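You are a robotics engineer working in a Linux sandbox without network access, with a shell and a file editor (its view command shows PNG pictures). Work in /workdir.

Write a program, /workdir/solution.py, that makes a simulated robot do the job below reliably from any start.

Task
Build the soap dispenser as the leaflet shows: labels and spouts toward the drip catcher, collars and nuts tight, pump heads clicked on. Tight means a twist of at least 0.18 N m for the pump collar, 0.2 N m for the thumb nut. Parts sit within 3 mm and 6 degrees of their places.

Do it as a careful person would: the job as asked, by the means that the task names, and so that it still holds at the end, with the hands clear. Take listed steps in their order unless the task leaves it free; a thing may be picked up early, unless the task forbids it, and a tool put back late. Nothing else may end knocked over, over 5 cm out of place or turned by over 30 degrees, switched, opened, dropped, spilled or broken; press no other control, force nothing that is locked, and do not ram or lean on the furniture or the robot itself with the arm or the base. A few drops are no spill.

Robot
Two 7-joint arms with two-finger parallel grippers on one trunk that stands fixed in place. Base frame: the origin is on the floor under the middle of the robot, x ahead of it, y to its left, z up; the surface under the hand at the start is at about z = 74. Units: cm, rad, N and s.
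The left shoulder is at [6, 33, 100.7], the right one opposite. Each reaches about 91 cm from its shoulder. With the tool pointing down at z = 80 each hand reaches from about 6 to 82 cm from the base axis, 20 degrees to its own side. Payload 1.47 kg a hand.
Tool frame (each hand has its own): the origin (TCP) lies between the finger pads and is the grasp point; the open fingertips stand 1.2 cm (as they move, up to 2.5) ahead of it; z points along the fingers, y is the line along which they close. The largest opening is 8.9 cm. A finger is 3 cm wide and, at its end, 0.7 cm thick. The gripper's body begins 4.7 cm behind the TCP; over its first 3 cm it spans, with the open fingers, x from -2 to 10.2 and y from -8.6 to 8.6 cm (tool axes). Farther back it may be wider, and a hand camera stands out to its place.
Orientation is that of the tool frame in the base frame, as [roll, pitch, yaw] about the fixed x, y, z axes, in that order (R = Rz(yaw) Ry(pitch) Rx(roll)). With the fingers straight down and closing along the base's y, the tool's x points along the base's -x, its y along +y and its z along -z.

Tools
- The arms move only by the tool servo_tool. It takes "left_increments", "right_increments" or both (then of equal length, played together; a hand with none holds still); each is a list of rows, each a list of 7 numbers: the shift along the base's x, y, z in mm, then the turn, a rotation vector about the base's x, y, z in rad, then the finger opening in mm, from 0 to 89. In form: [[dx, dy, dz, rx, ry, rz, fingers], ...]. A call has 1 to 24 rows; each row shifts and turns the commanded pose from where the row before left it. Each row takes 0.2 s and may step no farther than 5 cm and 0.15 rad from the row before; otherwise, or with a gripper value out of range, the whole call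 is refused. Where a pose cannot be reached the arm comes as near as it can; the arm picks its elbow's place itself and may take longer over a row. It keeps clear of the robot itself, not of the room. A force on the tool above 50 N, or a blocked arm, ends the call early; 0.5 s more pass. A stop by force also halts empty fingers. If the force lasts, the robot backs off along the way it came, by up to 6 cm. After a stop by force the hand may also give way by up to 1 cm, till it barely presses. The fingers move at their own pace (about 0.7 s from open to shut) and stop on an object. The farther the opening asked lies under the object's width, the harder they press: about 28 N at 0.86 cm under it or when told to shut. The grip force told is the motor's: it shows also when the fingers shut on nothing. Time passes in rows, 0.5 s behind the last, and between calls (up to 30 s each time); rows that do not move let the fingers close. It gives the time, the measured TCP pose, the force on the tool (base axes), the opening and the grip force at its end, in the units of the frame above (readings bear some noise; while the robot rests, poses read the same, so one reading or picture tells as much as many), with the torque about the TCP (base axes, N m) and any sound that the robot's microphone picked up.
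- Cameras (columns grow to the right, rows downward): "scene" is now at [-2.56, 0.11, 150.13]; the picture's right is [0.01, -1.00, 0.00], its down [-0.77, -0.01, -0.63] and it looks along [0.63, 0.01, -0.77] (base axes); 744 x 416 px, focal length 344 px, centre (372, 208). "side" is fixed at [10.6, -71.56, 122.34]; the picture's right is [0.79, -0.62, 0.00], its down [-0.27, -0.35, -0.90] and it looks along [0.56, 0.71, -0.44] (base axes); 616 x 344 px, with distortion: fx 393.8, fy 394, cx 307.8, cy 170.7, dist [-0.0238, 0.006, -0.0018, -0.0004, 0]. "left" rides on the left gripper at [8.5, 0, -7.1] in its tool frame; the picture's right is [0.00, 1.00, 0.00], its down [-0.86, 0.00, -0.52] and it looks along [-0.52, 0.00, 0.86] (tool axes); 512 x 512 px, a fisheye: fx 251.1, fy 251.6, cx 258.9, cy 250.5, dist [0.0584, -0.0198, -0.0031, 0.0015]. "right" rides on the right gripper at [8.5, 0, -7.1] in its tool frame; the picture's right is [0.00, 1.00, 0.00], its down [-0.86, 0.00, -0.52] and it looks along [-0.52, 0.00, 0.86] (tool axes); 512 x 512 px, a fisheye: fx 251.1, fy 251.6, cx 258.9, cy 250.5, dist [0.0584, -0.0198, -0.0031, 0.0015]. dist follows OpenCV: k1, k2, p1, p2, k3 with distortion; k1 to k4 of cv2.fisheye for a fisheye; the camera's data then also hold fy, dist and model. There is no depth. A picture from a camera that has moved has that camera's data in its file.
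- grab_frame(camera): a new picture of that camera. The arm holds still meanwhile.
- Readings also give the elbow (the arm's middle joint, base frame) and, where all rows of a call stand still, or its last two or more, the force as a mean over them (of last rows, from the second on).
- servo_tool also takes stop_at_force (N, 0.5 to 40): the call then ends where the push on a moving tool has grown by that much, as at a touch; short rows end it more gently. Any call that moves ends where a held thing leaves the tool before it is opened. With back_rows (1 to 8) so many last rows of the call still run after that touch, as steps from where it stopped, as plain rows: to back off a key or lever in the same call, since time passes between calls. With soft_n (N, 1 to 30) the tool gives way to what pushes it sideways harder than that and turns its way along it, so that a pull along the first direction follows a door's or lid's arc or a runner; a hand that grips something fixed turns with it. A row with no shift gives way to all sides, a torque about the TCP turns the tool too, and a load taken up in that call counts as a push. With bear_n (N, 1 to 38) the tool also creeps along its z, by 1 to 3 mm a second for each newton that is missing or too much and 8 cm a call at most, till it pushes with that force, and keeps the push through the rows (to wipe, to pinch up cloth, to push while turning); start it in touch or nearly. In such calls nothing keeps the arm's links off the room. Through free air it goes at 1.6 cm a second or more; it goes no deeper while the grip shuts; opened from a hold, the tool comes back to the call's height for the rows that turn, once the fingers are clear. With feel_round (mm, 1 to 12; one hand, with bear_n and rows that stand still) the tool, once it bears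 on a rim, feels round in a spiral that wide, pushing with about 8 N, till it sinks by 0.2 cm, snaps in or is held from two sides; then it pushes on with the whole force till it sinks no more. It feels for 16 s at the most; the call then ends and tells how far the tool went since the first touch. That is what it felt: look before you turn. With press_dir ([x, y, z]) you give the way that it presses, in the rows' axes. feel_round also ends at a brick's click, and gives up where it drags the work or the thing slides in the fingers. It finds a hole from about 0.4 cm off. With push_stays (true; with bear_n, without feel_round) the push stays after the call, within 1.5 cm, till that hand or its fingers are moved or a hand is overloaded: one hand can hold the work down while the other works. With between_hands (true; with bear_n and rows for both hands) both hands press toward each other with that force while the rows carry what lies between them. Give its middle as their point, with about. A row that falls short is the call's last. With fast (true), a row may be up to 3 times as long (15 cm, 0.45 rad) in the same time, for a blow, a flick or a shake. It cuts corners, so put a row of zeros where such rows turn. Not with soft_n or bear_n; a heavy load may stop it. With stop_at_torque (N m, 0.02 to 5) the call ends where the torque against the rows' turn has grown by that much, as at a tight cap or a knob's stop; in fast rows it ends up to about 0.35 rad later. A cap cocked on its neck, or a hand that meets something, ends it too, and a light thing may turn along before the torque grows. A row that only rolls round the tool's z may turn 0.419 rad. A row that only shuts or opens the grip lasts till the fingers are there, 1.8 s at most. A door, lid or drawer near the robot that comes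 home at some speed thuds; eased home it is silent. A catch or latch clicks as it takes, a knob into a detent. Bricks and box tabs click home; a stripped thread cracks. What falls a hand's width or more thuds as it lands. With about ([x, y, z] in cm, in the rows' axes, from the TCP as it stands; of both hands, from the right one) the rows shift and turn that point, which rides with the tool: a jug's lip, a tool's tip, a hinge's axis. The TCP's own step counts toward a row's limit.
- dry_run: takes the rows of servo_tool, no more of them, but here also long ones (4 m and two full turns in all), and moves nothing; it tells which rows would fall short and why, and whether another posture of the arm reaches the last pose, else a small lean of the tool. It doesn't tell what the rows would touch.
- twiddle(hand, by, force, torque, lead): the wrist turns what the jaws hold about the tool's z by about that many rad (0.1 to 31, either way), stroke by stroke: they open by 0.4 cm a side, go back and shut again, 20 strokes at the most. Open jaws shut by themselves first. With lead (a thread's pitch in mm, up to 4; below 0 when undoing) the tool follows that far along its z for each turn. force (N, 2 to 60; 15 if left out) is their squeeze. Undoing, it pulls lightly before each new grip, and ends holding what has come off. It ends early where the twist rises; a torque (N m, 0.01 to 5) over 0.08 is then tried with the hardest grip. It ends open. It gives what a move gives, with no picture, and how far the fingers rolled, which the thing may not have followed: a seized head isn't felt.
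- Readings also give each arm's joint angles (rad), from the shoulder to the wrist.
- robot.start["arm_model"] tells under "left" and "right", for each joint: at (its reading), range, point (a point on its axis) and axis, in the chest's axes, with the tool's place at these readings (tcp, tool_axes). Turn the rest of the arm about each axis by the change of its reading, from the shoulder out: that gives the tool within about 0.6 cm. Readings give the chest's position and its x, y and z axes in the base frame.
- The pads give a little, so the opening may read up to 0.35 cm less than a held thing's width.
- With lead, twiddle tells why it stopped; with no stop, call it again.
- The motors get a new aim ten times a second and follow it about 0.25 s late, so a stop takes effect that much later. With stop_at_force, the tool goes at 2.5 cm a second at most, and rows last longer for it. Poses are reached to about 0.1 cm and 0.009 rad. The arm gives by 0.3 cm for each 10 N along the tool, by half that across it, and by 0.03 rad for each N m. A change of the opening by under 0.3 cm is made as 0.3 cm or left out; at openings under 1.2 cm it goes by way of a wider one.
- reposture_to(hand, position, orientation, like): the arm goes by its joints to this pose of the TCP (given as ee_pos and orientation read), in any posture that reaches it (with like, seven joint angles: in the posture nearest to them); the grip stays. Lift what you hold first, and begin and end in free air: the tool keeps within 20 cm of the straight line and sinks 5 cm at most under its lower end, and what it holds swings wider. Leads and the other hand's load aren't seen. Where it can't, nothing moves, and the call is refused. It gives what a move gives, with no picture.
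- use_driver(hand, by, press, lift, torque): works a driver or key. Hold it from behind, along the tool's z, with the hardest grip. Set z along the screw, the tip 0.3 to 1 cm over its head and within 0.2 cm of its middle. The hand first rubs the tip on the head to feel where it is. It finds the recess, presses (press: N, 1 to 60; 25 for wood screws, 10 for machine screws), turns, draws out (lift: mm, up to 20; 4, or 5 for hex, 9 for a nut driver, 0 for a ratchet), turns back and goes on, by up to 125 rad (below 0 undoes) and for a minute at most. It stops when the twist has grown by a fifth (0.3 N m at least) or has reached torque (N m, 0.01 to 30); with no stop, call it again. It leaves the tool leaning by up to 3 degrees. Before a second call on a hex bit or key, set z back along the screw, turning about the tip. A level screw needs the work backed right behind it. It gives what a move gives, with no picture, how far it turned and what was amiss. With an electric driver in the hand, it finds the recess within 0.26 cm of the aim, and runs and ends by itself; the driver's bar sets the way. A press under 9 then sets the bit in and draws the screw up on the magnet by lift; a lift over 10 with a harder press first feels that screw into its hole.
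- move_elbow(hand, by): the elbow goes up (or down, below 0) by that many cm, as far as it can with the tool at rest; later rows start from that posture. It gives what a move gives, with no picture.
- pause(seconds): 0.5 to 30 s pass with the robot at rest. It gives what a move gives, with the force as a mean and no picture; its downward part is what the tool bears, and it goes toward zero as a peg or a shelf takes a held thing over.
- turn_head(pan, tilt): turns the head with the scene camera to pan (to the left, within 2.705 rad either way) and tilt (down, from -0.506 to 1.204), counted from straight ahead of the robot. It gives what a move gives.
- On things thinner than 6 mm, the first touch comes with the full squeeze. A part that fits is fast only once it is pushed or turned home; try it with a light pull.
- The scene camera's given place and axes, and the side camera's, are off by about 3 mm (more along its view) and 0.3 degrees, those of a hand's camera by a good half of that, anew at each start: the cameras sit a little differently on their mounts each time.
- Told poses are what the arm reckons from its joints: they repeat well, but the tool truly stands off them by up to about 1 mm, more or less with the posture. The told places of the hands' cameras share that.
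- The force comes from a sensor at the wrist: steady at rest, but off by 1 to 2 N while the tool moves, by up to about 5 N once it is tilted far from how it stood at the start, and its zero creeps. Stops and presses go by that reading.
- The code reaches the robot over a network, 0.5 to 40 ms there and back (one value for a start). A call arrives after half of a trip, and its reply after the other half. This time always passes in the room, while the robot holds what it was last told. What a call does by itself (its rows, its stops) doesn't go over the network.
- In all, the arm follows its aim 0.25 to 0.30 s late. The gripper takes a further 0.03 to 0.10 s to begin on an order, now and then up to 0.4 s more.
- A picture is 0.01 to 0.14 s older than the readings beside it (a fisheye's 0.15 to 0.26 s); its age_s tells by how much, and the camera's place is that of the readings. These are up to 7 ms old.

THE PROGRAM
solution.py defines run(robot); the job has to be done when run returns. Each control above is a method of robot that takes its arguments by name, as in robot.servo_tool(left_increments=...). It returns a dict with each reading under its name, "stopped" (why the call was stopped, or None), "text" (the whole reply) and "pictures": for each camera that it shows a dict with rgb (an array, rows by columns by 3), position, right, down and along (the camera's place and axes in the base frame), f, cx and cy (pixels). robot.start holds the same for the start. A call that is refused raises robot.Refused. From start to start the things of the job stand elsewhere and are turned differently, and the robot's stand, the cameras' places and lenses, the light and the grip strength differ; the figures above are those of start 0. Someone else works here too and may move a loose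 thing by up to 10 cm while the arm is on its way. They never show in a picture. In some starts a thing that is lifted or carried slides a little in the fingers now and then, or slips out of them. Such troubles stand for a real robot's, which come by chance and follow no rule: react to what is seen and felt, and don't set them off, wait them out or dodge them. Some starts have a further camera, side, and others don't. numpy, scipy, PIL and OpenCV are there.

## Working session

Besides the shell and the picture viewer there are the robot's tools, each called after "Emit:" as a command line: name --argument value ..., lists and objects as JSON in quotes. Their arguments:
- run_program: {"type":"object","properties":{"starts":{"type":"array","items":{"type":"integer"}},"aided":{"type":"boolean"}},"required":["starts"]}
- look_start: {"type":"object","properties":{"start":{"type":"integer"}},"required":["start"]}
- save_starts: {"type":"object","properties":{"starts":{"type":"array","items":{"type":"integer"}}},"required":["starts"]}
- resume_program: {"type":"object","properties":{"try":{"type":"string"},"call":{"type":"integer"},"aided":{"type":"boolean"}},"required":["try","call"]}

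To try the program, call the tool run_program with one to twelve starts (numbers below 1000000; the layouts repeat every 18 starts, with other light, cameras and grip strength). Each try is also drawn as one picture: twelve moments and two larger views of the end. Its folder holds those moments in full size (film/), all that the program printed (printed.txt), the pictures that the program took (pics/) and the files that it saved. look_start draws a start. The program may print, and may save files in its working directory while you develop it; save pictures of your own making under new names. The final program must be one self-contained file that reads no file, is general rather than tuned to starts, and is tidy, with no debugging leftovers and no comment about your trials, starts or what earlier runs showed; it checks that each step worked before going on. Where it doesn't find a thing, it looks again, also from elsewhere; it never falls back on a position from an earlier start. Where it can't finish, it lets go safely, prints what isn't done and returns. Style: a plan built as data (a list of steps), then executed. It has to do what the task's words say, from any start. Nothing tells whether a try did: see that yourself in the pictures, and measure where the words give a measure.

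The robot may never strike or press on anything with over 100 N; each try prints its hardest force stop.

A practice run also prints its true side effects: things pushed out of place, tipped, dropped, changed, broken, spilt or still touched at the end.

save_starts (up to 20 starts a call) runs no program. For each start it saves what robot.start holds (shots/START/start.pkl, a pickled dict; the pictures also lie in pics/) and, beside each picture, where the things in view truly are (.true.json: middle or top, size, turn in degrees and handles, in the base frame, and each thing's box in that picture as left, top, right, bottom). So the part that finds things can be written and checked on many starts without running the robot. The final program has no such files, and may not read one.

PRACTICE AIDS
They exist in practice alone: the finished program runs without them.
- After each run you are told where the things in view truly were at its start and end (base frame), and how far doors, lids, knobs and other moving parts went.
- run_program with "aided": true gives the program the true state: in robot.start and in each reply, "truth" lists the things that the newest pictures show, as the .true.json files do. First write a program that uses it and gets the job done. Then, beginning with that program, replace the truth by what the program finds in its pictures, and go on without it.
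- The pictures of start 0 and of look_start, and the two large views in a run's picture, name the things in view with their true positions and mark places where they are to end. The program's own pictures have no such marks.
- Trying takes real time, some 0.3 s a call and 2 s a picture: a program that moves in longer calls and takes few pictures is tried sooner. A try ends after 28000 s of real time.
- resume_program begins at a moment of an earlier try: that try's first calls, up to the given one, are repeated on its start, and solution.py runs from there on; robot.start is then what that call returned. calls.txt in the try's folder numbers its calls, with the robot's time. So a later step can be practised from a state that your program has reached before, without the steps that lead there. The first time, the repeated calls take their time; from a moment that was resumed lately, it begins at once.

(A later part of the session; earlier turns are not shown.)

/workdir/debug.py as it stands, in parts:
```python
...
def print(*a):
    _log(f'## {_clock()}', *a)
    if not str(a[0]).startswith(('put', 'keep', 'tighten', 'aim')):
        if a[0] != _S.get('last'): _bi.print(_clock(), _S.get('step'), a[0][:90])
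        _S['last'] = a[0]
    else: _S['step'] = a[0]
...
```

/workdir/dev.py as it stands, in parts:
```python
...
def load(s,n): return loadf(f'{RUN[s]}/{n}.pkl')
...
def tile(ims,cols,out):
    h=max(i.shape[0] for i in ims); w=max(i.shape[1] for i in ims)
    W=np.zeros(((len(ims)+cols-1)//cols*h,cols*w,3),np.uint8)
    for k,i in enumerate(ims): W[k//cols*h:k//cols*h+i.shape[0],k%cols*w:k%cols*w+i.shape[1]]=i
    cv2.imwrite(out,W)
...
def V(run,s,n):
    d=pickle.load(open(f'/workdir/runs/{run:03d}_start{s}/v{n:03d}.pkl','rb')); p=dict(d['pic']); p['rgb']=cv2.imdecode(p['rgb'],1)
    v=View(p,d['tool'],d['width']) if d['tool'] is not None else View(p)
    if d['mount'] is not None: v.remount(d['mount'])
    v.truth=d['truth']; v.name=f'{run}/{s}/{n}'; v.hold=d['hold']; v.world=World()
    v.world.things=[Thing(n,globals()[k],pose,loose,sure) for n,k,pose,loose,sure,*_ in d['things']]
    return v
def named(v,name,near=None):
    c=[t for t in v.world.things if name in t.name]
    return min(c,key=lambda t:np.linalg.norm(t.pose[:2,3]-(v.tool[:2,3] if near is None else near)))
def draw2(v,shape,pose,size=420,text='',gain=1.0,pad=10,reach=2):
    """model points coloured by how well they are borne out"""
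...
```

```bash
cd /workdir; cat src/k_*.py; echo ------; cat debug.py; echo -----; cat notight.py; echo -----; cat dev.py; echo ----; cat lg.sh; echo ----; cat slides.py; echo ----; cat ed.py; echo; cat mock.py; ls runs runs/016* 
```

```text
# ---------------------------------------------------------------- the plan

@dataclass(frozen=True)
class Step:
    title: str
    action: object
    arguments: tuple


def make_plan():
    """The leaflet's steps in their order. The base, its first, already stands on the table."""
    rows = (("shampoo", SHAMPOO, PITCH), ("conditioner", CONDITIONER, 0.0), ("body wash", BODY_WASH, -PITCH))
    catcher = Place("drip catcher", CATCHER, WELL_X, 0, POCKET_FLOOR)
    bottles = [Place(f"{name} bottle", kind, 0, y, POCKET_FLOOR) for name, kind, y in rows]
    tubes = [Place(f"{name} tube", TUBE, 0, y, 2.7, bottle) for (name, _, y), bottle in zip(rows, bottles)]
    collars = [Place(f"{name} collar", COLLAR, 0, y, 11.6, tube, sink=0.6, lead=0.3, torque=0.25)
               for (name, _, y), tube in zip(rows, tubes)]
    bar = Place("lock bar", BAR, 0, 0, 10.55)
    nuts = [Place(f"{side} thumb nut", NUT, 0, SIDE[side] * POST_Y, 12.0, sink=0.6, lead=0.1, torque=0.28)
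            for side in ("right", "left")]
    heads = [Place(f"{name} head", HEAD, 0, y, 15.5, tube, sink=0.55, push=22)
             for (name, _, y), tube in zip(rows, tubes)]
    places = [catcher, *bottles, *tubes, *collars, bar, *nuts, *heads]

    plan = [Step(f"keep the {place.name} in reach", Builder.keep_in_reach, (place, places[:places.index(place)]))
            for place in (bar, *bottles[1:])]
    for place in places:
        plan.append(Step(f"put the {place.name} in place", Builder.put, (place,)))
        if place.push:
            plan.append(Step(f"aim the spout of the {place.name}", Builder.aim_spout, (place,)))
        if place.torque:
            plan.append(Step(f"tighten the {place.name}", Builder.tighten, (place,)))
    return plan


def run(robot):
    builder, plan, done = Builder(robot), make_plan(), 0
    try:
        builder.survey()
        for step in plan:
            print(step.title)
            builder.persist(lambda: step.action(builder, *step.arguments))
            done += 1
    except (Setback, robot.Refused) as error:
        print(f"Stopped: {error}")
    builder.stand_clear()
    print("The dispenser is built." if done == len(plan) else
          "Not done: " + "; ".join(step.title for step in plan[done:]))
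------


# ================= DEBUG ADD-ON =================
import pickle as _pk, time as _tm, traceback as _tb, builtins as _bi
np.set_printoptions(precision=2, suppress=True, linewidth=200)
_LOG = open('log.txt', 'w'); _S = dict(n=0, truth=None, b=None, calls=0)
_KN = {v: k for k, v in list(globals().items()) if isinstance(v, Kind)}
def _log(*a): _bi.print(*a, file=_LOG, flush=True)
def _clock(): return _S['b'].arms['left'].readings['clock'] if _S['b'] else 0
def print(*a):
    _log(f'## {_clock()}', *a)
    if not str(a[0]).startswith(('put', 'keep', 'tighten', 'aim')):
        if a[0] != _S.get('last'): _bi.print(_clock(), _S.get('step'), a[0][:90])
        _S['last'] = a[0]
    else: _S['step'] = a[0]
def _fp(p): return f'({p[0,3]:.2f},{p[1,3]:.2f},{p[2,3]:.2f} y{math.degrees(yaw_of(p)):.1f} t{math.degrees(math.acos(min(1,abs(p[2,2])))):.1f})'
class _Robot:
    def __init__(s, r): s._r = r; s.start = r.start; s.Refused = r.Refused
    def __getattr__(s, name):
        def call(**k):
            rep = getattr(s._r, name)(**k); _S['calls'] += 1
            if name == 'grab_frame':
                _S['truth'] = rep.get('truth'); _S['n'] += 1; b = _S['b']; pic = rep['pictures'][k['camera']]
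                arm = b.arms.get(k['camera'])
                _pk.dump(dict(pic={**pic, 'rgb': cv2.imencode('.png', np.asarray(pic['rgb']))[1]}, tool=arm and arm.pose, width=arm and arm.width, mount=arm and arm.mount, truth=rep.get('truth'),
                              things=[(t.name, _KN[t.kind], t.pose, t.loose, t.sure) for t in b.world.things],
                              hold=b.hold and (b.hold.thing.name, b.hold.pose, b.hold.sight)), open(f'v{_S["n"]:03d}.pkl', 'wb'))
                _log(f'[{_S["calls"]}] look v{_S["n"]:03d} {k["camera"]}')
            elif name != 'turn_head':
                h = k.get('hand') or ('left' if 'left_increments' in k else 'right'); rows = k.get(h + '_increments', [])
                f = lambda v: ','.join(f'{x:g}' for x in v)
                st = tool_state(frame(rep[h + '_ee_pos'], Rotation.from_euler('xyz', rep[h + '_orientation']).as_matrix()), 0)
                extra = [l[:150] for l in rep['text'].split('\n') if not l.startswith(('left_', 'right_', 'chest', 'head pan', 'clock', 'left joints', 'right joints', 'stops so far'))]
                extra = [l.replace("the force on the tool changed by as much as was asked", 'TOUCH').split('; the commanded')[0] for l in extra]
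                j = rep[h + '_joint angles']
                _log(f'[{_S["calls"]}] {rep["clock"]} {h[0]} {name[:5]} n{len(rows)}', ' '.join(f'{a[:4]}={b:.3g}' for a, b in k.items() if 'incr' not in a and a not in ('hand', 'press_dir')), 'p', f(rep[h + '_ee_pos']), 'a', f(np.degrees(st[3:]).round(1)),
                     'F', f(rep[h + '_ft_force']), 'w', rep[h + '_grip_width'], 'j', f(np.round(j[4:], 1)), 'e', round(rep[h + '_elbow'][2]), *extra)
            return rep
        return call
def _true(thing):
    T = [t for t in _S['truth'] or [] if thing.name.split()[-1] in t['name']]
    if not T: return ''
    t = min(T, key=lambda t: math.hypot(t['centre'][0] - thing.pose[0, 3], t['centre'][1] - thing.pose[1, 3]))
    return f"TRUE {t['centre'][:2]} z{t['foot_top_z']} y{(t['yaw'] + 270) % 360 - 180} t{t['tilt']}"
def _wrap(owner, name, after):
    old = getattr(owner, name) if owner else globals()[name]
    def new(*a, **k):
        t = _tm.process_time(); out = old(*a, **k); after(out, _tm.process_time() - t, *a, **k); return out
    setattr(owner, name, new) if owner else globals().__setitem__(name, new)
_ex0 = examine
_wrap(None, 'examine', lambda o, t, kind, *a: _S.__setitem__('ex', o))
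_wrap(World, 'pin', lambda o, t, w, th, v: _log(f'   pin {th.name} {o} m{_S["ex"][0]:.2f} s{_S["ex"][1]:.2f}', _fp(_S['ex'][2]), _true(th)))
_wrap(World, 'refind', lambda o, t, w, th, *a: _log(f'   refind {th.name} {o}', _fp(th.pose), _true(th)))
_wrap(World, 'read_label', lambda o, t, w, th, *a: _log(f'   label {th.name} {o}', _fp(th.pose), _true(th)))
_wrap(World, 'discover', lambda o, t, w, n, kind, *a, **k: _log(f'   discover {n} {o} {t:.1f}s', *[_fp(x.pose) for x in w.of(kind)]))
_wrap(Builder, 'confirm', lambda o, t, b, th, v: _log(f'   confirm {th.name} m{_S["ex"][0]:.2f} s{_S["ex"][1]:.2f}', _fp(th.pose), '->', _fp(o), _true(th)))
def _based(o, t, b, th, v):
    m, sh, p = _ex0(BASE, b.base.pose, b.world.screened(v, BASE, b.base.pose, b.base)); _log(f'   base m{m:.2f} s{sh:.2f}', _fp(p))
_wrap(Builder, 'confirm', _based)
_wrap(Planner, 'toward', lambda o, t, p, g: _log(f'   plan {p.thing.name} {t:.1f}s', o and f'{o.cost:.1f} {o.hand[0]} {o.last} {_fp(o.goal)} {np.degrees(tool_state(p.thing.pose @ o.grasp, 0)[3:]).round()} {np.degrees(tool_state(o.goal @ o.grasp, 0)[3]):.0f}'))
_wrap(None, 'calibrate', lambda o, t, *a: _log('   calibrate', _fp(o[0]), *[(h, m[:3, 3], Rotation.from_matrix(m[:3, :3]).as_rotvec() * 1000) for h, m in o[1].items()]))
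def _gauged(o, t, kind, view, guess):
    d = inverse(guess) @ o
    _log('   gauge', _KN[kind], 'm%.2f s%.2f' % support(kind.shape, view.tool @ o, view), 'tool shift', apply(o @ inverse(guess), (0, 0, 1.5)) - (0, 0, 1.5), 'rot', np.degrees(Rotation.from_matrix(d[:3, :3]).as_rotvec()))
_wrap(None, 'gauge', _gauged)
_fs = Builder.follow_slide
def _fs2(b, view):
    old = b.hold.pose; _fs(b, view); _log('   held', b.hold.thing.name, 'SLID' if b.hold.pose is not old else '', _fp(b.hold.thing.pose), _true(b.hold.thing))
Builder.follow_slide = _fs2
_wrap(Arm, 'lower', lambda o, t, a, g, *r: _log(f'   lower over {o:.2f} goal', g[:3, 3]))
_bi0 = Builder.__init__
def _init(b, robot): _bi0(b, robot); _S['b'] = b
Builder.__init__ = _init
_run = run
def run(robot):
    try: _run(_Robot(robot))
    except Exception:
        _log(_tb.format_exc()); raise
    _bi.print('cpu', round(_tm.process_time()))
-----
def _nt(b, place): return True
Builder.tighten = _nt
ATTEMPTS = 5
-----
import glob,pickle,os,sys,time
exec(''.join(open(f).read() for f in sorted(glob.glob('/workdir/src/[a-k]_*.py'))))
np.set_printoptions(precision=3,suppress=True,linewidth=200)
RUN={int(d.split('start')[1]):d for d in glob.glob('/workdir/runs/01[12]_start*')}
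def loadf(f):
    d=pickle.load(open(f,'rb')); s=d['state']; p=d['pic']
    if p.get('model')!='fisheye': v=View(p); v.hand='scene'
    else:
        h=min(('left','right'),key=lambda h:np.linalg.norm(np.array(p['position'])-s[h+'_ee_pos']))
        v=View(p,frame(s[h+'_ee_pos'],Rotation.from_euler('xyz',s[h+'_orientation']).as_matrix()),s[h+'_grip_width']); v.hand=h
    v.truth=d.get('truth'); v.name=os.path.basename(f)[:-4]
    return v
def load(s,n): return loadf(f'{RUN[s]}/{n}.pkl')
def truth(s): return pickle.load(open(RUN[s]+'/all_truth.pkl','rb'))
def tile(ims,cols,out):
    h=max(i.shape[0] for i in ims); w=max(i.shape[1] for i in ims)
    W=np.zeros(((len(ims)+cols-1)//cols*h,cols*w,3),np.uint8)
    for k,i in enumerate(ims): W[k//cols*h:k//cols*h+i.shape[0],k%cols*w:k%cols*w+i.shape[1]]=i
    cv2.imwrite(out,W)
def draw(v,shape,pose,size=380,text='',gain=1,pad=10):
    E=shape.edges(apply(inverse(pose),v.eye)); uv=v.project(apply(pose,E[:,:3]))
    c=(uv.min(0)+uv.max(0))/2; half=(uv.max(0)-uv.min(0)).max()/2+pad; sc=size/2/half
    M=np.array([[sc,0,size/2-sc*c[0]],[0,sc,size/2-sc*c[1]]])
    im=np.ascontiguousarray(np.clip(cv2.warpAffine(v.rgb*gain,M,(size,size),flags=cv2.INTER_CUBIC),0,255).astype(np.uint8)[:,:,::-1])
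    for p,ok in zip(uv,v.sample(v.clear,uv)): cv2.circle(im,tuple(((M@[*p,1])*16).astype(int)),20,(0,0,255) if ok>.99 else (255,0,0),-1,cv2.LINE_AA,4)
    cv2.putText(im,text or v.name,(3,14),0,0.5,(0,255,255),1)
    return im
CAL=pickle.load(open('/workdir/cal.pkl','rb')) if os.path.exists('/workdir/cal.pkl') else {}
def cv(s,n):
    v=load(s,n); return v.remount(CAL[s][v.hand])
def tpose(t):
    x,y,_=t['centre']; z=t['foot_top_z'][0]; yaw=rad(t['yaw']+90)
    if 'head' in t['name']: x,y=x+2*math.cos(yaw),y+2*math.sin(yaw)
    return upright(x,y,z,yaw)
def tps(s,n): return sorted([tpose(t) for t in truth(s) if n in t['name']],key=lambda p:p[1,3])
def V(run,s,n):
    d=pickle.load(open(f'/workdir/runs/{run:03d}_start{s}/v{n:03d}.pkl','rb')); p=dict(d['pic']); p['rgb']=cv2.imdecode(p['rgb'],1)
    v=View(p,d['tool'],d['width']) if d['tool'] is not None else View(p)
    if d['mount'] is not None: v.remount(d['mount'])
    v.truth=d['truth']; v.name=f'{run}/{s}/{n}'; v.hold=d['hold']; v.world=World()
    v.world.things=[Thing(n,globals()[k],pose,loose,sure) for n,k,pose,loose,sure,*_ in d['things']]
    return v
def named(v,name,near=None):
    c=[t for t in v.world.things if name in t.name]
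    return min(c,key=lambda t:np.linalg.norm(t.pose[:2,3]-(v.tool[:2,3] if near is None else near)))
def draw2(v,shape,pose,size=420,text='',gain=1.0,pad=10,reach=2):
    """model points coloured by how well they are borne out"""
    pts,nr,off,st=v.find_edges(shape,pose,reach); E=shape.edges(apply(inverse(pose),v.eye)); al=v.project(apply(pose,E[:,:3])); uv=v.project(pts)
    c=(al.min(0)+al.max(0))/2; half=(al.max(0)-al.min(0)).max()/2+pad; sc=size/2/half
    M=np.array([[sc,0,size/2-sc*c[0]],[0,sc,size/2-sc*c[1]]])
    im=np.ascontiguousarray(np.clip(cv2.warpAffine(255*(v.rgb/255)**(1/gain),M,(size,size),flags=cv2.INTER_CUBIC),0,255).astype(np.uint8)[:,:,::-1])
    for p,o,s in zip(uv,off,st):
        q=s*np.exp(-.5*(o/.9)**2); cv2.circle(im,tuple(((M@[*p,1])*16).astype(int)),24,(0,int(255*q),int(255*(1-q))),-1,cv2.LINE_AA,4)
    cv2.putText(im,text or v.name,(3,14),0,0.5,(0,255,255),1)
    return im
----
#!/bin/bash
# lg.sh run start t0 t1 : compact log between two robot times
awk -v a=$3 -v b=$4 '{ if ($1 ~ /^\[/ && $2 ~ /^[0-9.]+$/) t=$2; if (t>=a && t<=b) print }' runs/$(printf %03d $1)_start$2/log.txt | sed -e 's/ servo / /; s/ j [-0-9.,]* e [0-9]*//; s/stopped in row/row/; s/ (\(left\|right\) hand)//; s/^\[[0-9]*\] look/  look/' | cut -c1-${5:-170}
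----
from dev import *
run=int(sys.argv[1]); thr=float(sys.argv[2]) if len(sys.argv)>2 else 0.2
KEY={'shampoo':'shampoo','conditioner':'conditioner','body wash':'body','lock bar':'bar','drip catcher':'catcher','pump tube':'tube','thumb nut':'nut','pump head':'head','pump collar':'collar'}
for d in sorted(glob.glob(f'runs/{run:03d}_start*')):
    prev=None; last=None; n=0
    for f in sorted(glob.glob(d+'/v*.pkl')):
        D=pickle.load(open(f,'rb'))
        if D['hold'] and D['truth']:
            name=D['hold'][0]
            def get(D):
                T=[t for t in D['truth'] if KEY[name] in t['name']]
                if not T: return None
                t=min(T,key=lambda t:np.linalg.norm(np.array(t['centre'])-D['tool'][:3,3])); 
                return apply(inverse(D['tool']),t['centre']), wrap(rad(t['yaw'])-tool_state(D['tool'],0)[3]), t['tilt']
            first = not prev['hold']
            if first: ref=get(prev); n+=1
            now=get(D)
            if first and now and ref:
                dp=now[0]-ref[0]; dy=math.degrees(wrap(now[1]-ref[1]))
                if np.abs(dp).max()>thr or abs(dy)>2 or (now[2]>2 and 'catcher' not in name): print(d[5:],f[-8:-4],name,'d',dp.round(2),'yaw',round(dy),'tilt',now[2],'w',prev['width'],D['width'])
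        prev=D
    print(d,'holds',n)
----
def sub(p,a,b):
    import glob
    p=glob.glob(f'/workdir/src/{p}_*.py')[0] if len(p)==1 else p
    s=open(p).read(); assert s.count(a)==1,(p,a[:60],s.count(a)); open(p,'w').write(s.replace(a,b))
def between(p,a,z,b):
    """replace from the start of a up to (not including) z"""
    import glob
    p=glob.glob(f'/workdir/src/{p}_*.py')[0] if len(p)==1 else p
    s=open(p).read(); assert s.count(a)==1,(p,a[:60],s.count(a)); i=s.index(a); j=s.index(z,i+1) if z else len(s)
    open(p,'w').write(s[:i]+b+s[j:])

"""Kinematic dry run of the planner on the 18 layouts (perception replaced by truth)."""
import glob,pickle,json,sys,time,traceback
exec(''.join(open(f).read() for f in sorted(glob.glob('/workdir/src/[a-k]_*.py'))))
np.set_printoptions(precision=2,suppress=True,linewidth=200)
FIX=pickle.load(open('fixed.pkl','rb')); FIX[13]['leaflet']=upright(82,5,74)
def tpose(t):
    x,y,_=t['centre']; z=t['foot_top_z'][0]; yaw=rad(t['yaw']+90)
    if 'head' in t['name']: x,y=x+2*math.cos(yaw),y+2*math.sin(yaw)
    return upright(x,y,z,yaw)
def layout(s):
    T={}
    for f in glob.glob(f'shots/{s}/pics/*.true.json'):
        for t in json.load(open(f))['things']: T[(t['name'],tuple(t['centre']))]=t
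    return list(T.values())
def world_of(s):
    w=World()
    for n,k in (('base',BASE),('leaflet',LEAFLET),('tray',TRAY)): w.things.append(Thing(n,k,FIX[s][n],False))
    for name,kind,count in STOCK:
        for t in layout(s):
            if name in t['name']: w.things.append(Thing(name,kind,tpose(t),faced=True))
        assert len(w.of(kind))==count,(s,name)
    first,last=max(((a.pose,b.pose) for a in w.of(TUBE) for b in w.of(TUBE)),key=lambda p:apart(*p))
    middle,row=(first+last)[:3,3]/2,(first-last)[:3,3]
    w.things.append(Thing('rack',RACK,upright(*middle[:2],TABLE,bearing(row)+math.pi/2),False))
    return w
class Robot:
    class Refused(Exception): pass
    def __init__(s,n):
        s.start=pickle.load(open(f'shots/{n}/start.pkl','rb')); s.r={k:v for k,v in s.start.items() if k!='pictures'}; s.rows=0; s.calls=0; s.b=None; s.minroom=9
    def servo_tool(s,**k):
        h='left' if 'left_increments' in k else 'right'; rows=k[h+'_increments']; assert 1<=len(rows)<=24
        P=frame(s.r[h+'_ee_pos'],Rotation.from_euler('xyz',s.r[h+'_orientation']).as_matrix()); P=s.b.arms[h].aim
        for r in rows:
            assert np.linalg.norm(r[:3])<=50 and np.linalg.norm(r[3:6])<=0.15 and 0<=r[6]<=89,r
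            P=moved(P,np.r_[np.array(r[:3])/10,r[3:6]])
            if spare_reach(h,P)<0.3: print('   OUT OF REACH',spare_reach(h,P))
            old=s.r[h+'_joint angles'][6]; st=tool_state(P,outward(h,P[:3,3])+SIDE[h]*old)
            j=list(s.r[h+'_joint angles']); j[6]=SIDE[h]*(st[3]-outward(h,P[:3,3])); s.r[h+'_joint angles']=j
            if abs(j[6])>2.85: print('   J7',j[6])
        s.r[h+'_ee_pos']=list(P[:3,3]); s.r[h+'_orientation']=list(Rotation.from_matrix(P[:3,:3]).as_euler('xyz'))
        s.r[h+'_grip_width']=rows[-1][6]/10 if rows[-1][6] else s.width
        s.rows+=len(rows); s.calls+=1
        return {**s.r,'stopped':None,'text':'','heard':'snap'}
    def twiddle(s,**k): return {**s.r,'stopped':'torque','fingers rolled':k['by']}
def fp(p): return f'({p[0,3]:.0f},{p[1,3]:.0f} y{math.degrees(yaw_of(p)):.0f})'
class V:
    def __init__(s,arm): s.tool=arm.pose
Arm.look=lambda a:V(a)
World.pin=lambda w,t,v:(setattr(t,'sure',True),True)[1]
World.watch=lambda *a:None
World.screened=lambda w,v,*a:v
Builder.confirm=lambda b,t,v:t.pose
Builder.find_label=lambda b,t:setattr(t,'faced',True)
def _fs(b,v): b.hold.thing.pose=v.tool@b.hold.pose
Builder.follow_slide=_fs
gauge=lambda k,v,g:g
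fit=lambda sh,pose,*a:pose
def _lower(a,goal,force,beyond=0): a.glide(goal); return 0.0
Arm.lower=_lower
_pick=Builder.pick
def pick(b,thing,leg):
    b.robot.width=HANDLING[thing.kind].width
    a,c=tool_state(thing.pose@leg.grasp,0),tool_state(leg.goal@leg.grasp,0)
    print(f'   {thing.name} {leg.hand[0]} cost {leg.cost:.1f} {fp(thing.pose)}->{fp(leg.goal)} lean {math.degrees(a[4]):.0f} roll {math.degrees(wrap(a[3]-outward(leg.hand,a))):.0f}->{math.degrees(wrap(c[3]-outward(leg.hand,c))):.0f}','' if leg.last else 'ASIDE') if (VERB or leg.cost>4 or not leg.last) else None
    _pick(b,thing,leg)
Builder.pick=pick
VERB=len(sys.argv)==2
if __name__=='__main__':
  for s in [int(a) for a in sys.argv[1:]]:
    t0=time.process_time(); r=Robot(s); b=Builder(r); r.b=b; b.world=world_of(s); b.base=b.world.of(BASE)[0]; print('== start',s)
    try:
        for arm in b.arms.values():
            b.park(arm)
        for step in make_plan():
            t=time.process_time()
            b.persist(lambda: step.action(b,*step.arguments))
            if time.process_time()-t>8: print('   slow',step.title,round(time.process_time()-t))
        b.stand_clear()
    except Exception as e: print(step.title); traceback.print_exc(limit=-2,file=sys.stdout)
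    print('   rows',r.rows,'calls',r.calls,'cpu',round(time.process_time()-t0),flush=True)
runs:
002_start0
003_start0
004_start0
005_start0
006_start0
007_start0
008_start0
009_start0
010_start0
011_start1
011_start4
011_start6
012_start10
012_start11
012_start14
012_start15
012_start16
012_start17
012_start2
012_start3
012_start5
012_start7
012_start8
012_start9
013_start16
014_start0
014_start1
014_start2
014_start4
015_start0
015_start2
015_start4
016_start1
016_start2
016_start3
016_start4
016_start5
016_start6
016_start7
016_start8

runs/016_start1:
calls.txt
film
film.png
log.txt
pics
printed.txt
solution.py
v001.pkl
v002.pkl
v003.pkl
v004.pkl
v005.pkl
v006.pkl
v007.pkl
v008.pkl
v009.pkl
v010.pkl
v011.pkl
v012.pkl
v013.pkl
v014.pkl
v015.pkl
v016.pkl
v017.pkl
v018.pkl
v019.pkl
v020.pkl
v021.pkl
v022.pkl
v023.pkl
v024.pkl
v025.pkl
v026.pkl
v027.pkl
v028.pkl
v029.pkl
v030.pkl
v031.pkl
v032.pkl
v033.pkl
v034.pkl
v035.pkl
v036.pkl
v037.pkl
v038.pkl
v039.pkl
v040.pkl
v041.pkl
v042.pkl
v043.pkl
v044.pkl

runs/016_start2:
calls.txt
film
film.png
log.txt
pics
printed.txt
solution.py
v001.pkl
v002.pkl
v003.pkl
v004.pkl
v005.pkl
v006.pkl
v007.pkl
v008.pkl
v009.pkl
v010.pkl
v011.pkl
v012.pkl
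v013.pkl
v014.pkl
v015.pkl
v016.pkl
v017.pkl
v018.pkl
v019.pkl
v020.pkl
v021.pkl
v022.pkl
v023.pkl
v024.pkl
v025.pkl
v026.pkl
v027.pkl
v028.pkl
v029.pkl
v030.pkl
v031.pkl
v032.pkl
v033.pkl
v034.pkl
v035.pkl
v036.pkl
v037.pkl
v038.pkl
v039.pkl
v040.pkl
v041.pkl
v042.pkl
v043.pkl
v044.pkl
v045.pkl
v046.pkl
v047.pkl
v048.pkl
v049.pkl
v050.pkl
v051.pkl
v052.pkl
v053.pkl
v054.pkl
v055.pkl
v056.pkl
v057.pkl
v058.pkl
v059.pkl
v060.pkl
v061.pkl
v062.pkl
v063.pkl
v064.pkl
v065.pkl
v066.pkl
v067.pkl
v068.pkl
v069.pkl
v070.pkl
v071.pkl
v072.pkl
v073.pkl
v074.pkl
v075.pkl
v076.pkl
v077.pkl
v078.pkl
v079.pkl
v080.pkl
v081.pkl
v082.pkl
v083.pkl
v084.pkl
v085.pkl
v086.pkl
v087.pkl
v088.pkl
v089.pkl
v090.pkl
v091.pkl
v092.pkl
v093.pkl
v094.pkl
v095.pkl
v096.pkl
v097.pkl
v098.pkl
v099.pkl
v100.pkl
v101.pkl
v102.pkl
v103.pkl
v104.pkl
v105.pkl
v106.pkl
v107.pkl
v108.pkl
v109.pkl
v110.pkl
v111.pkl
v112.pkl
v113.pkl
v114.pkl
v115.pkl
v116.pkl
v117.pkl
v118.pkl

runs/016_start3:
calls.txt
film
film.png
log.txt
pics
printed.txt
solution.py
v001.pkl
v002.pkl
v003.pkl
v004.pkl
v005.pkl
v006.pkl
v007.pkl
v008.pkl
v009.pkl
v010.pkl
v011.pkl
v012.pkl
v013.pkl
v014.pkl
v015.pkl
v016.pkl
v017.pkl
v018.pkl
v019.pkl
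v020.pkl
v021.pkl
v022.pkl
v023.pkl
v024.pkl
v025.pkl
v026.pkl
v027.pkl
v028.pkl
v029.pkl
v030.pkl
v031.pkl
v032.pkl
v033.pkl
v034.pkl
v035.pkl
v036.pkl
v037.pkl
v038.pkl
v039.pkl
v040.pkl
v041.pkl
v042.pkl
v043.pkl
v044.pkl
v045.pkl
v046.pkl
v047.pkl
v048.pkl
v049.pkl
v050.pkl
v051.pkl
v052.pkl
v053.pkl
v054.pkl
v055.pkl
v056.pkl
v057.pkl
v058.pkl
v059.pkl
v060.pkl
v061.pkl
v062.pkl
v063.pkl
v064.pkl
v065.pkl
v066.pkl
v067.pkl
v068.pkl
v069.pkl
v070.pkl
v071.pkl
v072.pkl
v073.pkl
v074.pkl
v075.pkl
v076.pkl
v077.pkl

runs/016_start4:
calls.txt
film
film.png
log.txt
pics
printed.txt
solution.py
v001.pkl
v002.pkl
v003.pkl
v004.pkl
v005.pkl
v006.pkl
v007.pkl
v008.pkl
v009.pkl
v010.pkl
v011.pkl
v012.pkl
v013.pkl
v014.pkl
v015.pkl
v016.pkl
v017.pkl
v018.pkl
v019.pkl
v020.pkl
v021.pkl
v022.pkl
v023.pkl
v024.pkl
v025.pkl
v026.pkl
v027.pkl
v028.pkl
v029.pkl
v030.pkl
v031.pkl
v032.pkl
v033.pkl
v034.pkl
v035.pkl
v036.pkl
v037.pkl
v038.pkl
v039.pkl
v040.pkl
v041.pkl
v042.pkl
v043.pkl
v044.pkl
v045.pkl
v046.pkl
v047.pkl
v048.pkl
v049.pkl
v050.pkl
v051.pkl
v052.pkl
v053.pkl
v054.pkl
v055.pkl
v056.pkl

runs/016_start5:
calls.txt
film
film.png
log.txt
pics
printed.txt
solution.py
v001.pkl
v002.pkl
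v003.pkl
v004.pkl
v005.pkl
v006.pkl
v007.pkl
v008.pkl
v009.pkl
v010.pkl
v011.pkl
v012.pkl
v013.pkl
v014.pkl
v015.pkl
v016.pkl
v017.pkl
v018.pkl
v019.pkl
v020.pkl
v021.pkl
v022.pkl
v023.pkl
v024.pkl
v025.pkl
v026.pkl
v027.pkl
v028.pkl
v029.pkl
v030.pkl
v031.pkl
v032.pkl
v033.pkl
v034.pkl
v035.pkl
v036.pkl

runs/016_start6:
calls.txt
film
film.png
log.txt
pics
printed.txt
solution.py
v001.pkl
v002.pkl
v003.pkl
v004.pkl
v005.pkl
v006.pkl
v007.pkl
v008.pkl
v009.pkl
v010.pkl
v011.pkl
v012.pkl
v013.pkl
v014.pkl
v015.pkl
v016.pkl
v017.pkl
v018.pkl
v019.pkl
v020.pkl
v021.pkl
v022.pkl
v023.pkl
v024.pkl
v025.pkl
v026.pkl
v027.pkl
v028.pkl
v029.pkl
v030.pkl
v031.pkl
v032.pkl
v033.pkl
v034.pkl
v035.pkl
v036.pkl
v037.pkl
v038.pkl
v039.pkl
v040.pkl
v041.pkl
v042.pkl
v043.pkl
v044.pkl
v045.pkl
v046.pkl
v047.pkl
v048.pkl
v049.pkl
v050.pkl
v051.pkl

runs/016_start7:
calls.txt
film
film.png
log.txt
pics
printed.txt
solution.py
v001.pkl
v002.pkl
v003.pkl
v004.pkl
v005.pkl
v006.pkl
v007.pkl
v008.pkl
v009.pkl
v010.pkl
v011.pkl
v012.pkl
v013.pkl
v014.pkl
v015.pkl
v016.pkl
v017.pkl
v018.pkl
v019.pkl
v020.pkl
v021.pkl
v022.pkl
v023.pkl
v024.pkl
v025.pkl
v026.pkl
v027.pkl
v028.pkl
v029.pkl
v030.pkl
v031.pkl
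v032.pkl
v033.pkl
v034.pkl
v035.pkl
v036.pkl
v037.pkl
v038.pkl
v039.pkl
v040.pkl
v041.pkl
v042.pkl
v043.pkl
v044.pkl
v045.pkl
v046.pkl
v047.pkl
v048.pkl
v049.pkl
v050.pkl
v051.pkl
v052.pkl
v053.pkl
v054.pkl
v055.pkl
v056.pkl
v057.pkl
v058.pkl
v059.pkl
v060.pkl
v061.pkl
v062.pkl
v063.pkl
v064.pkl
v065.pkl
v066.pkl
v067.pkl
v068.pkl
v069.pkl
v070.pkl
v071.pkl
v072.pkl
v073.pkl
v074.pkl
v075.pkl
v076.pkl
v077.pkl
v078.pkl
v079.pkl
v080.pkl
v081.pkl
v082.pkl
v083.pkl
v084.pkl
v085.pkl
v086.pkl
v087.pkl
v088.pkl
v089.pkl
v090.pkl
v091.pkl
v092.pkl
v093.pkl
v094.pkl
v095.pkl
v096.pkl
v097.pkl
v098.pkl

runs/016_start8:
calls.txt
film
film.png
log.txt
pics
printed.txt
solution.py
v001.pkl
v002.pkl
v003.pkl
v004.pkl
v005.pkl
v006.pkl
v007.pkl
v008.pkl
v009.pkl
v010.pkl
v011.pkl
v012.pkl
v013.pkl
v014.pkl
v015.pkl
v016.pkl
v017.pkl
v018.pkl
v019.pkl
v020.pkl
v021.pkl
v022.pkl
v023.pkl
v024.pkl
v025.pkl
v026.pkl
v027.pkl
v028.pkl
v029.pkl
v030.pkl
v031.pkl
v032.pkl
v033.pkl
v034.pkl
v035.pkl
v036.pkl
v037.pkl
v038.pkl
v039.pkl
v040.pkl
v041.pkl
v042.pkl
v043.pkl
v044.pkl
v045.pkl
v046.pkl
v047.pkl
v048.pkl
v049.pkl
v050.pkl
v051.pkl
v052.pkl
v053.pkl
v054.pkl
v055.pkl
v056.pkl
v057.pkl
v058.pkl
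```

View /workdir/runs/016_start2/film.png

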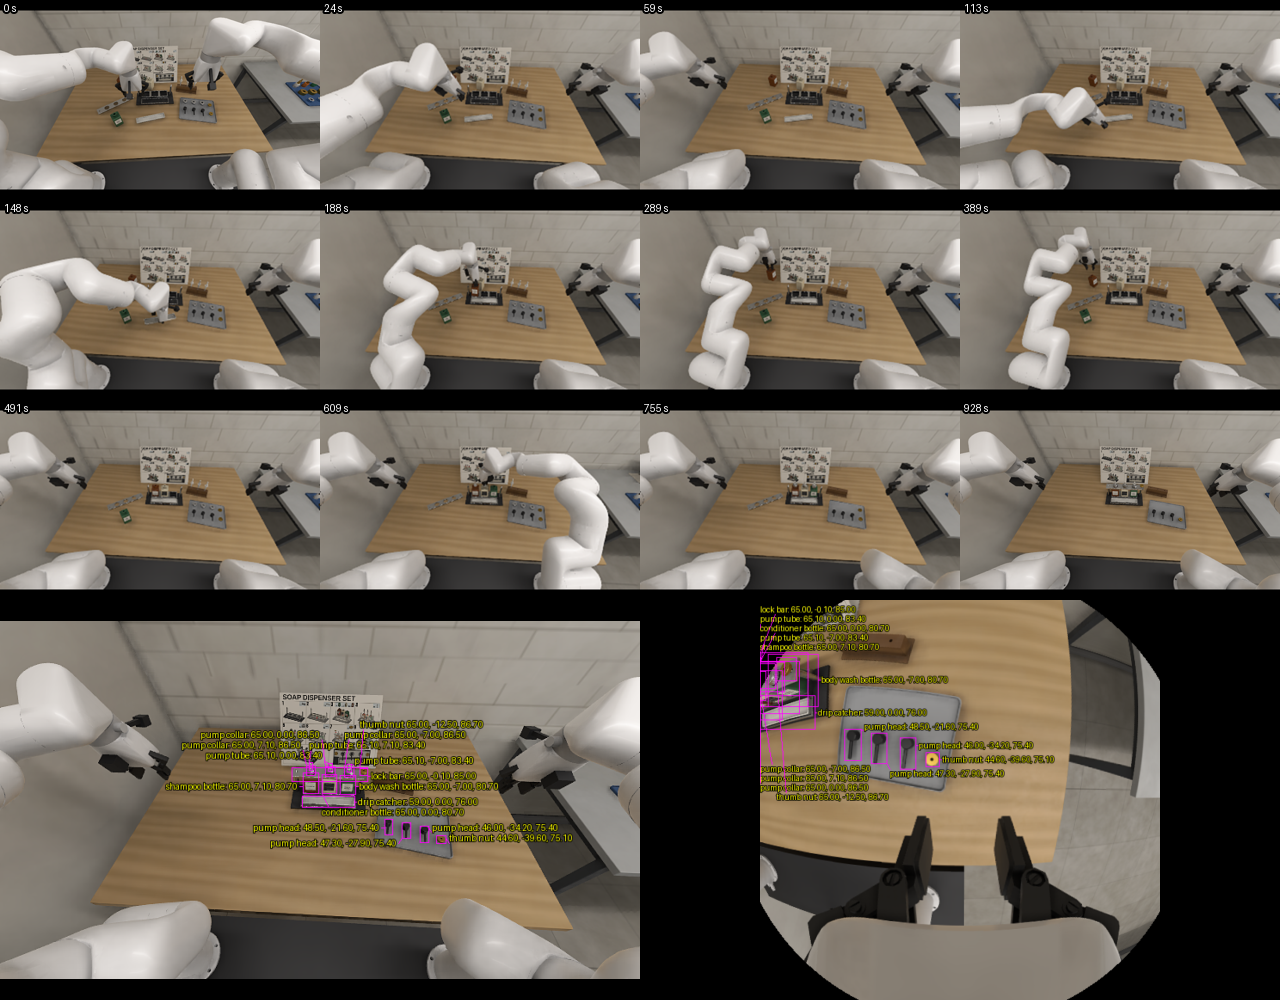

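```bash
cd /workdir; for s in 1 2 3 4 5 6 7 8; do echo "== $s"; grep -h "gauge\|held\|lower over" runs/016_start$s/log.txt | grep -v "^   lower" | cut -c1-150 | head -${N:-14}; done
```

```text
== 1
   gauge CATCHER m0.86 s0.55 tool shift [ 0.02  0.   -0.01] rot [0.52 0.19 0.04]
   gauge CATCHER m0.81 s0.58 tool shift [0.09 0.   0.14] rot [0.61 0.15 0.2 ]
   held drip catcher SLID (58.93,-6.04,78.02 y0.3 t0.8) TRUE [58.9, -6.0] z[77.9, 79.9] y-180.0 t4
   gauge SHAMPOO m0.76 s0.75 tool shift [-0.04  0.    0.04] rot [-0.26  0.11 -0.41]
   gauge SHAMPOO m0.75 s0.75 tool shift [-0.03 -0.03  0.4 ] rot [0.4  0.25 0.51]
   held shampoo SLID (58.92,0.66,78.34 y0.8 t0.6) TRUE [58.8, 0.6] z[78.3, 89.3] y0.0 t0
   gauge CONDITIONER m0.76 s0.71 tool shift [ 0.12 -0.   -0.12] rot [0.11 0.34 0.79]
   gauge CONDITIONER m0.68 s0.72 tool shift [ 0.04 -0.02  0.01] rot [0.06 0.06 0.4 ]
   held conditioner  (58.07,-8.77,78.84 y-0.0 t0.3) TRUE [58.1, -8.9] z[78.9, 89.9] y2.0 t0
   gauge BODY_WASH m0.75 s0.73 tool shift [-0.05 -0.    0.08] rot [ 0.02 -0.09 -0.12]
   gauge BODY_WASH m0.68 s0.68 tool shift [-0.03  0.02 -0.08] rot [-1.35 -0.11 -0.28]
   held body wash  (64.94,-16.97,78.79 y0.0 t0.1) TRUE [64.8, -17.0] z[78.8, 89.8] y0.0 t0
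== 2
   gauge CATCHER m0.86 s0.55 tool shift [ 0.    0.02 -0.11] rot [0.43 0.56 0.14]
[47] 126.4 l servo n9  p 41.98,3.11,84.22 a -79.3,0,-0.1 F -0.1,-0.2,0 w 0.0 j 0.1,0.8,-0.7 e 129 stopped in row 9 (left hand): the held thing left th
   gauge CATCHER m0.85 s0.55 tool shift [ 0.    0.02 -0.09] rot [0.39 0.52 0.12]
   gauge CATCHER m0.73 s0.57 tool shift [ 0.08 -0.01  0.18] rot [ 0.91 -0.07  0.32]
   held drip catcher SLID (58.90,3.91,78.03 y0.5 t1.0) TRUE [58.8, 4.0] z[78.0, 79.9] y0.0 t4
   gauge SHAMPOO m0.78 s0.72 tool shift [-0.  0. -0.] rot [ 0.05 -0.18 -0.19]
   gauge SHAMPOO m0.69 s0.73 tool shift [ 0.13 -0.06 -0.1 ] rot [-1.79 -2.44  1.82]
   held shampoo SLID (65.42,6.50,78.92 y2.0 t3.2) TRUE [64.9, 6.9] z[78.8, 89.8] y-1.0 t0
   gauge SHAMPOO m0.49 s0.73 tool shift [ 0.14  0.   -0.3 ] rot [-2.5  -0.64 -0.48]
   held shampoo SLID (65.05,6.40,79.16 y-0.9 t2.5) TRUE [64.6, 7.3] z[78.7, 90.1] y-11.0 t3
   gauge SHAMPOO m0.48 s0.74 tool shift [ 0.16  0.02 -0.22] rot [-3.01 -0.27  0.16]
   held shampoo SLID (65.04,6.30,79.08 y0.5 t3.0) TRUE [64.6, 7.5] z[78.5, 90.0] y-12.0 t4
   gauge SHAMPOO m0.57 s0.72 tool shift [-0.38  0.04  0.05] rot [ 2.88  1.07 -6.12]
   held shampoo SLID (69.76,27.14,80.87 y66.2 t3.1) TRUE [70.0, 27.1] z[80.5, 91.9] y61.0 t3
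== 3
   gauge CATCHER m0.76 s0.55 tool shift [-0.01 -0.02 -0.14] rot [ 0.12 -0.61 -0.01]
   gauge CATCHER m0.44 s0.58 tool shift [-0.09 -0.02 -0.07] rot [-0.93 -0.57  1.12]
   held drip catcher SLID (58.82,0.94,78.32 y-178.9 t1.1) TRUE [58.7, 1.0] z[78.0, 80.0] y-180.0 t5
   gauge SHAMPOO m0.66 s0.73 tool shift [-0.08  0.01  0.08] rot [-0.12  0.01 -0.93]
   gauge SHAMPOO m0.58 s0.73 tool shift [ 0.13  0.08 -0.09] rot [-1.4   2.62  0.9 ]
   held shampoo SLID (64.46,11.56,78.95 y0.8 t3.0) TRUE [65.0, 12.0] z[78.8, 89.8] y-2.0 t0
   gauge SHAMPOO m0.59 s0.74 tool shift [ 0.08 -0.02 -0.22] rot [-2.54  0.15  0.56]
   held shampoo SLID (64.90,11.54,79.05 y0.7 t2.2) TRUE [65.2, 12.3] z[78.7, 90.1] y8.0 t3
   gauge SHAMPOO m0.55 s0.73 tool shift [ 0.11 -0.02 -0.2 ] rot [-2.9   0.19  0.9 ]
   held shampoo SLID (64.87,11.51,78.99 y0.7 t2.8) TRUE [65.2, 12.5] z[78.6, 90.0] y8.0 t3
   gauge SHAMPOO m0.47 s0.74 tool shift [-0.11 -0.08  0.26] rot [ 4.02 -2.68  4.36]
   held shampoo SLID (73.74,28.76,80.75 y125.4 t4.9) TRUE [74.3, 28.6] z[80.1, 91.2] y128.0 t1
   gauge SHAMPOO m0.70 s0.75 tool shift [-0.22  0.01  0.38] rot [-2.11  1.29  1.71]
   held shampoo SLID (75.11,29.06,80.54 y122.8 t2.4) TRUE [74.8, 28.9] z[80.2, 91.6] y123.0 t3
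== 4
   gauge CATCHER m0.84 s0.56 tool shift [ 0.01 -0.    0.01] rot [0.29 0.08 0.08]
   gauge CATCHER m0.70 s0.54 tool shift [ 0.01 -0.01  0.14] rot [ 0.62 -0.09  0.6 ]
   held drip catcher SLID (58.88,-0.93,78.06 y0.5 t0.7) TRUE [58.8, -0.9] z[78.0, 79.9] y-180.0 t4
   gauge SHAMPOO m0.67 s0.61 tool shift [-0.07  0.02  0.1 ] rot [ 0.75 -0.55 -0.94]
   gauge SHAMPOO m0.75 s0.61 tool shift [ 0.04 -0.03 -0.1 ] rot [-0.78  0.13  0.68]
   held shampoo  (64.95,1.97,78.86 y-0.2 t0.2) TRUE [64.9, 1.9] z[78.8, 89.9] y-1.0 t0
   gauge CONDITIONER m0.91 s0.71 tool shift [ 0.02  0.   -0.03] rot [-0.03  0.19 -0.11]
   gauge CONDITIONER m0.72 s0.73 tool shift [-0.12  0.04 -0.02] rot [-0.48  0.22 -0.97]
   held conditioner SLID (58.34,-7.56,78.85 y-0.9 t0.9) TRUE [58.3, -7.4] z[78.8, 89.9] y0.0 t1
   gauge BODY_WASH m0.51 s0.71 tool shift [ 0.02  0.   -0.28] rot [-0.22 -0.12 -0.23]
   gauge BODY_WASH m0.68 s0.73 tool shift [0.09 0.05 0.25] rot [-1.7   0.05  0.21]
   held body wash SLID (64.99,-12.45,78.59 y0.4 t1.6) TRUE [64.9, -12.0] z[78.8, 89.8] y0.0 t0
   gauge BODY_WASH m0.54 s0.75 tool shift [-0.    0.01  0.06] rot [2.83 3.06 0.73]
   held body wash SLID (64.41,-11.41,78.84 y0.7 t4.2) TRUE [64.8, -11.5] z[79.0, 90.5] y8.0 t5
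== 5
   gauge CATCHER m0.83 s0.57 tool shift [-0.    0.02 -0.13] rot [0.52 0.59 0.07]
   gauge CATCHER m0.75 s0.60 tool shift [0.07 0.01 0.12] rot [0.85 0.34 0.37]
   held drip catcher SLID (58.80,14.13,78.07 y0.5 t1.2) TRUE [58.8, 14.2] z[78.0, 80.0] y-180.0 t5
   gauge SHAMPOO m0.80 s0.71 tool shift [-0.    0.    0.01] rot [0.03 0.23 0.  ]
   gauge SHAMPOO m0.81 s0.70 tool shift [-0.05  0.01  0.02] rot [-0.26  0.01 -0.73]
   held shampoo  (58.05,15.88,78.77 y-0.1 t0.2) TRUE [58.0, 15.8] z[78.7, 89.8] y-1.0 t0
== 6
   gauge CATCHER m0.78 s0.56 tool shift [ 0.01  0.02 -0.09] rot [0.58 0.42 0.13]
   gauge CATCHER m0.74 s0.56 tool shift [0.06 0.01 0.16] rot [0.48 0.37 0.17]
   held drip catcher SLID (58.83,-6.01,78.03 y0.0 t0.7) TRUE [58.9, -5.9] z[77.9, 79.9] y0.0 t5
   gauge SHAMPOO m0.71 s0.62 tool shift [-0.07 -0.01  0.06] rot [ 0.17 -0.21  0.32]
   gauge SHAMPOO m0.72 s0.61 tool shift [-0.   -0.01 -0.04] rot [-0.19 -0.06  0.42]
   held shampoo  (53.01,36.81,78.00 y150.0 t0.3) TRUE [53.2, 37.0] z[78.0, 89.0] y150.0 t0
   gauge SHAMPOO m0.73 s0.75 tool shift [-0.03 -0.01  0.02] rot [ 0.71 -0.85 -1.81]
   gauge SHAMPOO m0.75 s0.75 tool shift [ 0.14  0.05 -0.03] rot [-0.73  1.31  0.86]
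   held shampoo SLID (64.63,-3.17,78.82 y0.9 t1.5) TRUE [65.0, -2.9] z[78.8, 89.8] y0.0 t0
   gauge CONDITIONER m0.75 s0.68 tool shift [ 0.   -0.   -0.01] rot [ 0.16 -0.19 -0.  ]
   gauge CONDITIONER m0.64 s0.64 tool shift [-0.01 -0.05 -0.09] rot [0.56 0.8  0.39]
   held conditioner SLID (59.39,-14.46,78.86 y0.1 t0.9) TRUE [59.7, -14.5] z[78.8, 89.8] y0.0 t0
   gauge BODY_WASH m0.80 s0.72 tool shift [-0.01  0.    0.01] rot [-0.13  0.3   0.48]
   gauge BODY_WASH m0.80 s0.73 tool shift [ 0.03 -0.01 -0.05] rot [ 0.39 -0.46 -0.73]
== 7
   gauge CATCHER m0.81 s0.58 tool shift [-0.    0.01 -0.05] rot [0.02 0.32 0.01]
   gauge CATCHER m0.67 s0.61 tool shift [ 0.11 -0.02  0.1 ] rot [ 1.03 -0.2   0.56]
   held drip catcher SLID (64.01,-1.06,78.11 y0.8 t1.0) TRUE [63.9, -1.1] z[77.9, 79.9] y0.0 t5
   gauge SHAMPOO m0.75 s0.72 tool shift [ 0.01 -0.   -0.01] rot [ 0.07  0.05 -0.11]
   gauge SHAMPOO m0.66 s0.72 tool shift [ 0.05 -0.04  0.1 ] rot [-1.15 -0.49  0.92]
   held shampoo SLID (70.13,1.72,78.72 y1.0 t1.2) TRUE [70.0, 1.8] z[78.8, 89.8] y0.0 t0
   gauge CONDITIONER m0.78 s0.73 tool shift [ 0.03 -0.   -0.05] rot [-0.12 -0.17 -0.14]
   gauge CONDITIONER m0.75 s0.73 tool shift [ 0.   -0.03  0.03] rot [-0.01 -0.36 -0.03]
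   held conditioner  (70.12,-4.89,78.75 y0.1 t0.2) TRUE [70.1, -5.0] z[78.7, 89.7] y0.0 t0
   gauge BODY_WASH m0.77 s0.74 tool shift [-0.03 -0.01  0.05] rot [-0.49  0.61 -0.42]
   gauge BODY_WASH m0.51 s0.73 tool shift [-0.06 -0.02 -0.23] rot [ 0.66 -0.4   1.23]
   held body wash SLID (64.81,-16.33,79.01 y1.2 t1.0) TRUE [64.6, -16.6] z[78.7, 89.8] y0.0 t0
[124] 303.6 r servo n3 bear=8 feel=3 p 70.07,-11.52,87.22 a 36.8,-1,-1.3 F 0,0.2,-1.8 w 2.48 j -0.1,1.2,-0.2 e 116 the right tool went since the first
   gauge TUBE m0.70 s0.51 tool shift [-0.08 -0.    0.04] rot [-0.    0.95  0.  ]
== 8
   gauge CATCHER m0.86 s0.62 tool shift [0.01 0.   0.01] rot [ 0.28 -0.03 -0.  ]
   gauge CATCHER m0.54 s0.61 tool shift [-0.06 -0.02 -0.09] rot [-0.64 -0.41  1.01]
   held drip catcher SLID (58.90,5.95,78.24 y-179.3 t0.9) TRUE [58.9, 6.0] z[77.9, 79.9] y0.0 t5
   gauge SHAMPOO m0.75 s0.74 tool shift [-0.03  0.    0.05] rot [ 0.03  0.27 -0.01]
   gauge SHAMPOO m0.71 s0.76 tool shift [0.01 0.03 0.02] rot [-0.03 -0.78 -0.05]
   held shampoo  (59.60,12.51,78.74 y0.1 t0.1) TRUE [59.5, 12.5] z[78.7, 89.8] y-1.0 t0
```

```bash
cd /workdir; cat > t13.py <<'E'
from dev import *
# list (grip view, hold views) per run
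def holds(run,s):
    out=[];prev=None
    for f in sorted(glob.glob(f'runs/{run:03d}_start{s}/v*.pkl')):
        n=int(f[-7:-4]); D=pickle.load(open(f,'rb'))
        if D['hold']:
            if not prev['hold']: out.append([D['hold'][0],n-1])
            out[-1].append(n)
        prev=D
    return out
if __name__=='__main__':
    for run,ss in ((14,(0,1,2,4)),(15,(0,2,4)),(16,range(1,9))):
        for s in ss: print(run,s,holds(run,s))
E
python t13.py
```

```text
14 0 [['drip catcher', 15, 16]]
14 1 [['drip catcher', 15, 16], ['shampoo', 26, 27]]
14 2 [['drip catcher', 16, 17]]
14 4 [['drip catcher', 19, 20], ['shampoo', 26, 27]]
15 0 [['drip catcher', 15, 16], ['shampoo', 24, 25], ['conditioner', 29, 30], ['body wash', 34, 35], ['pump tube', 39, 40], ['pump tube', 43, 44], ['pump tube', 47, 48], ['pump collar', 53, 54], ['pump collar', 63, 64]]
15 2 []
15 4 [['drip catcher', 18, 19], ['shampoo', 25, 26], ['conditioner', 30, 31], ['conditioner', 34, 35], ['conditioner', 38, 39], ['conditioner', 42, 43], ['conditioner', 46, 47], ['conditioner', 50, 51], ['conditioner', 54, 55], ['conditioner', 58, 59]]
16 1 [['drip catcher', 16, 17], ['shampoo', 21, 22], ['conditioner', 27, 28], ['body wash', 33, 34]]
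16 2 [['drip catcher', 23, 24], ['shampoo', 28, 29, 30, 31, 32], ['shampoo', 36, 37, 38, 39, 40], ['shampoo', 44, 45], ['conditioner', 50, 51, 52], ['body wash', 57, 58], ['pump tube', 67, 68], ['pump tube', 72, 73], ['pump tube', 77, 78], ['pump collar', 82, 83], ['pump collar', 87, 88], ['pump collar', 92, 93], ['lock bar', 97, 98], ['thumb nut', 102, 103]]
16 3 [['drip catcher', 21, 22], ['shampoo', 29, 30, 31, 32, 33, 34]]
16 4 [['drip catcher', 19, 20], ['shampoo', 27, 28], ['conditioner', 33, 34], ['body wash', 39, 40, 41, 42, 43], ['body wash', 47, 48]]
16 5 [['drip catcher', 20, 21], ['shampoo', 25, 26]]
16 6 [['drip catcher', 16, 17], ['shampoo', 23, 24], ['shampoo', 28, 29], ['conditioner', 34, 35], ['body wash', 40, 41]]
16 7 [['drip catcher', 16, 17], ['shampoo', 24, 25], ['conditioner', 30, 31], ['body wash', 42, 43], ['pump tube', 48, 49], ['pump tube', 53, 54], ['pump tube', 58, 59], ['pump collar', 63, 64], ['pump collar', 68, 69], ['pump collar', 73, 74], ['lock bar', 82, 83]]
16 8 [['drip catcher', 16, 17], ['shampoo', 47, 48]]
```

```bash
cd /workdir; cat > t14.py <<'E'
from dev import *
ims=[]
for run,s,a,b in ((16,2,28,29),(16,3,29,30),(16,4,39,40)):
    vb=V(run,s,b); va=V(run,s,a); name,pose,sight=vb.hold; k=named(vb,name).kind
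    for v in (va,vb): ims.append(draw2(v,k.shape,v.tool@sight,size=460,gain=1.5))
tile(ims[0::2]+ims[1::2],3,'v/a.png')
E
python t14.py
```

```text
(no output)
```

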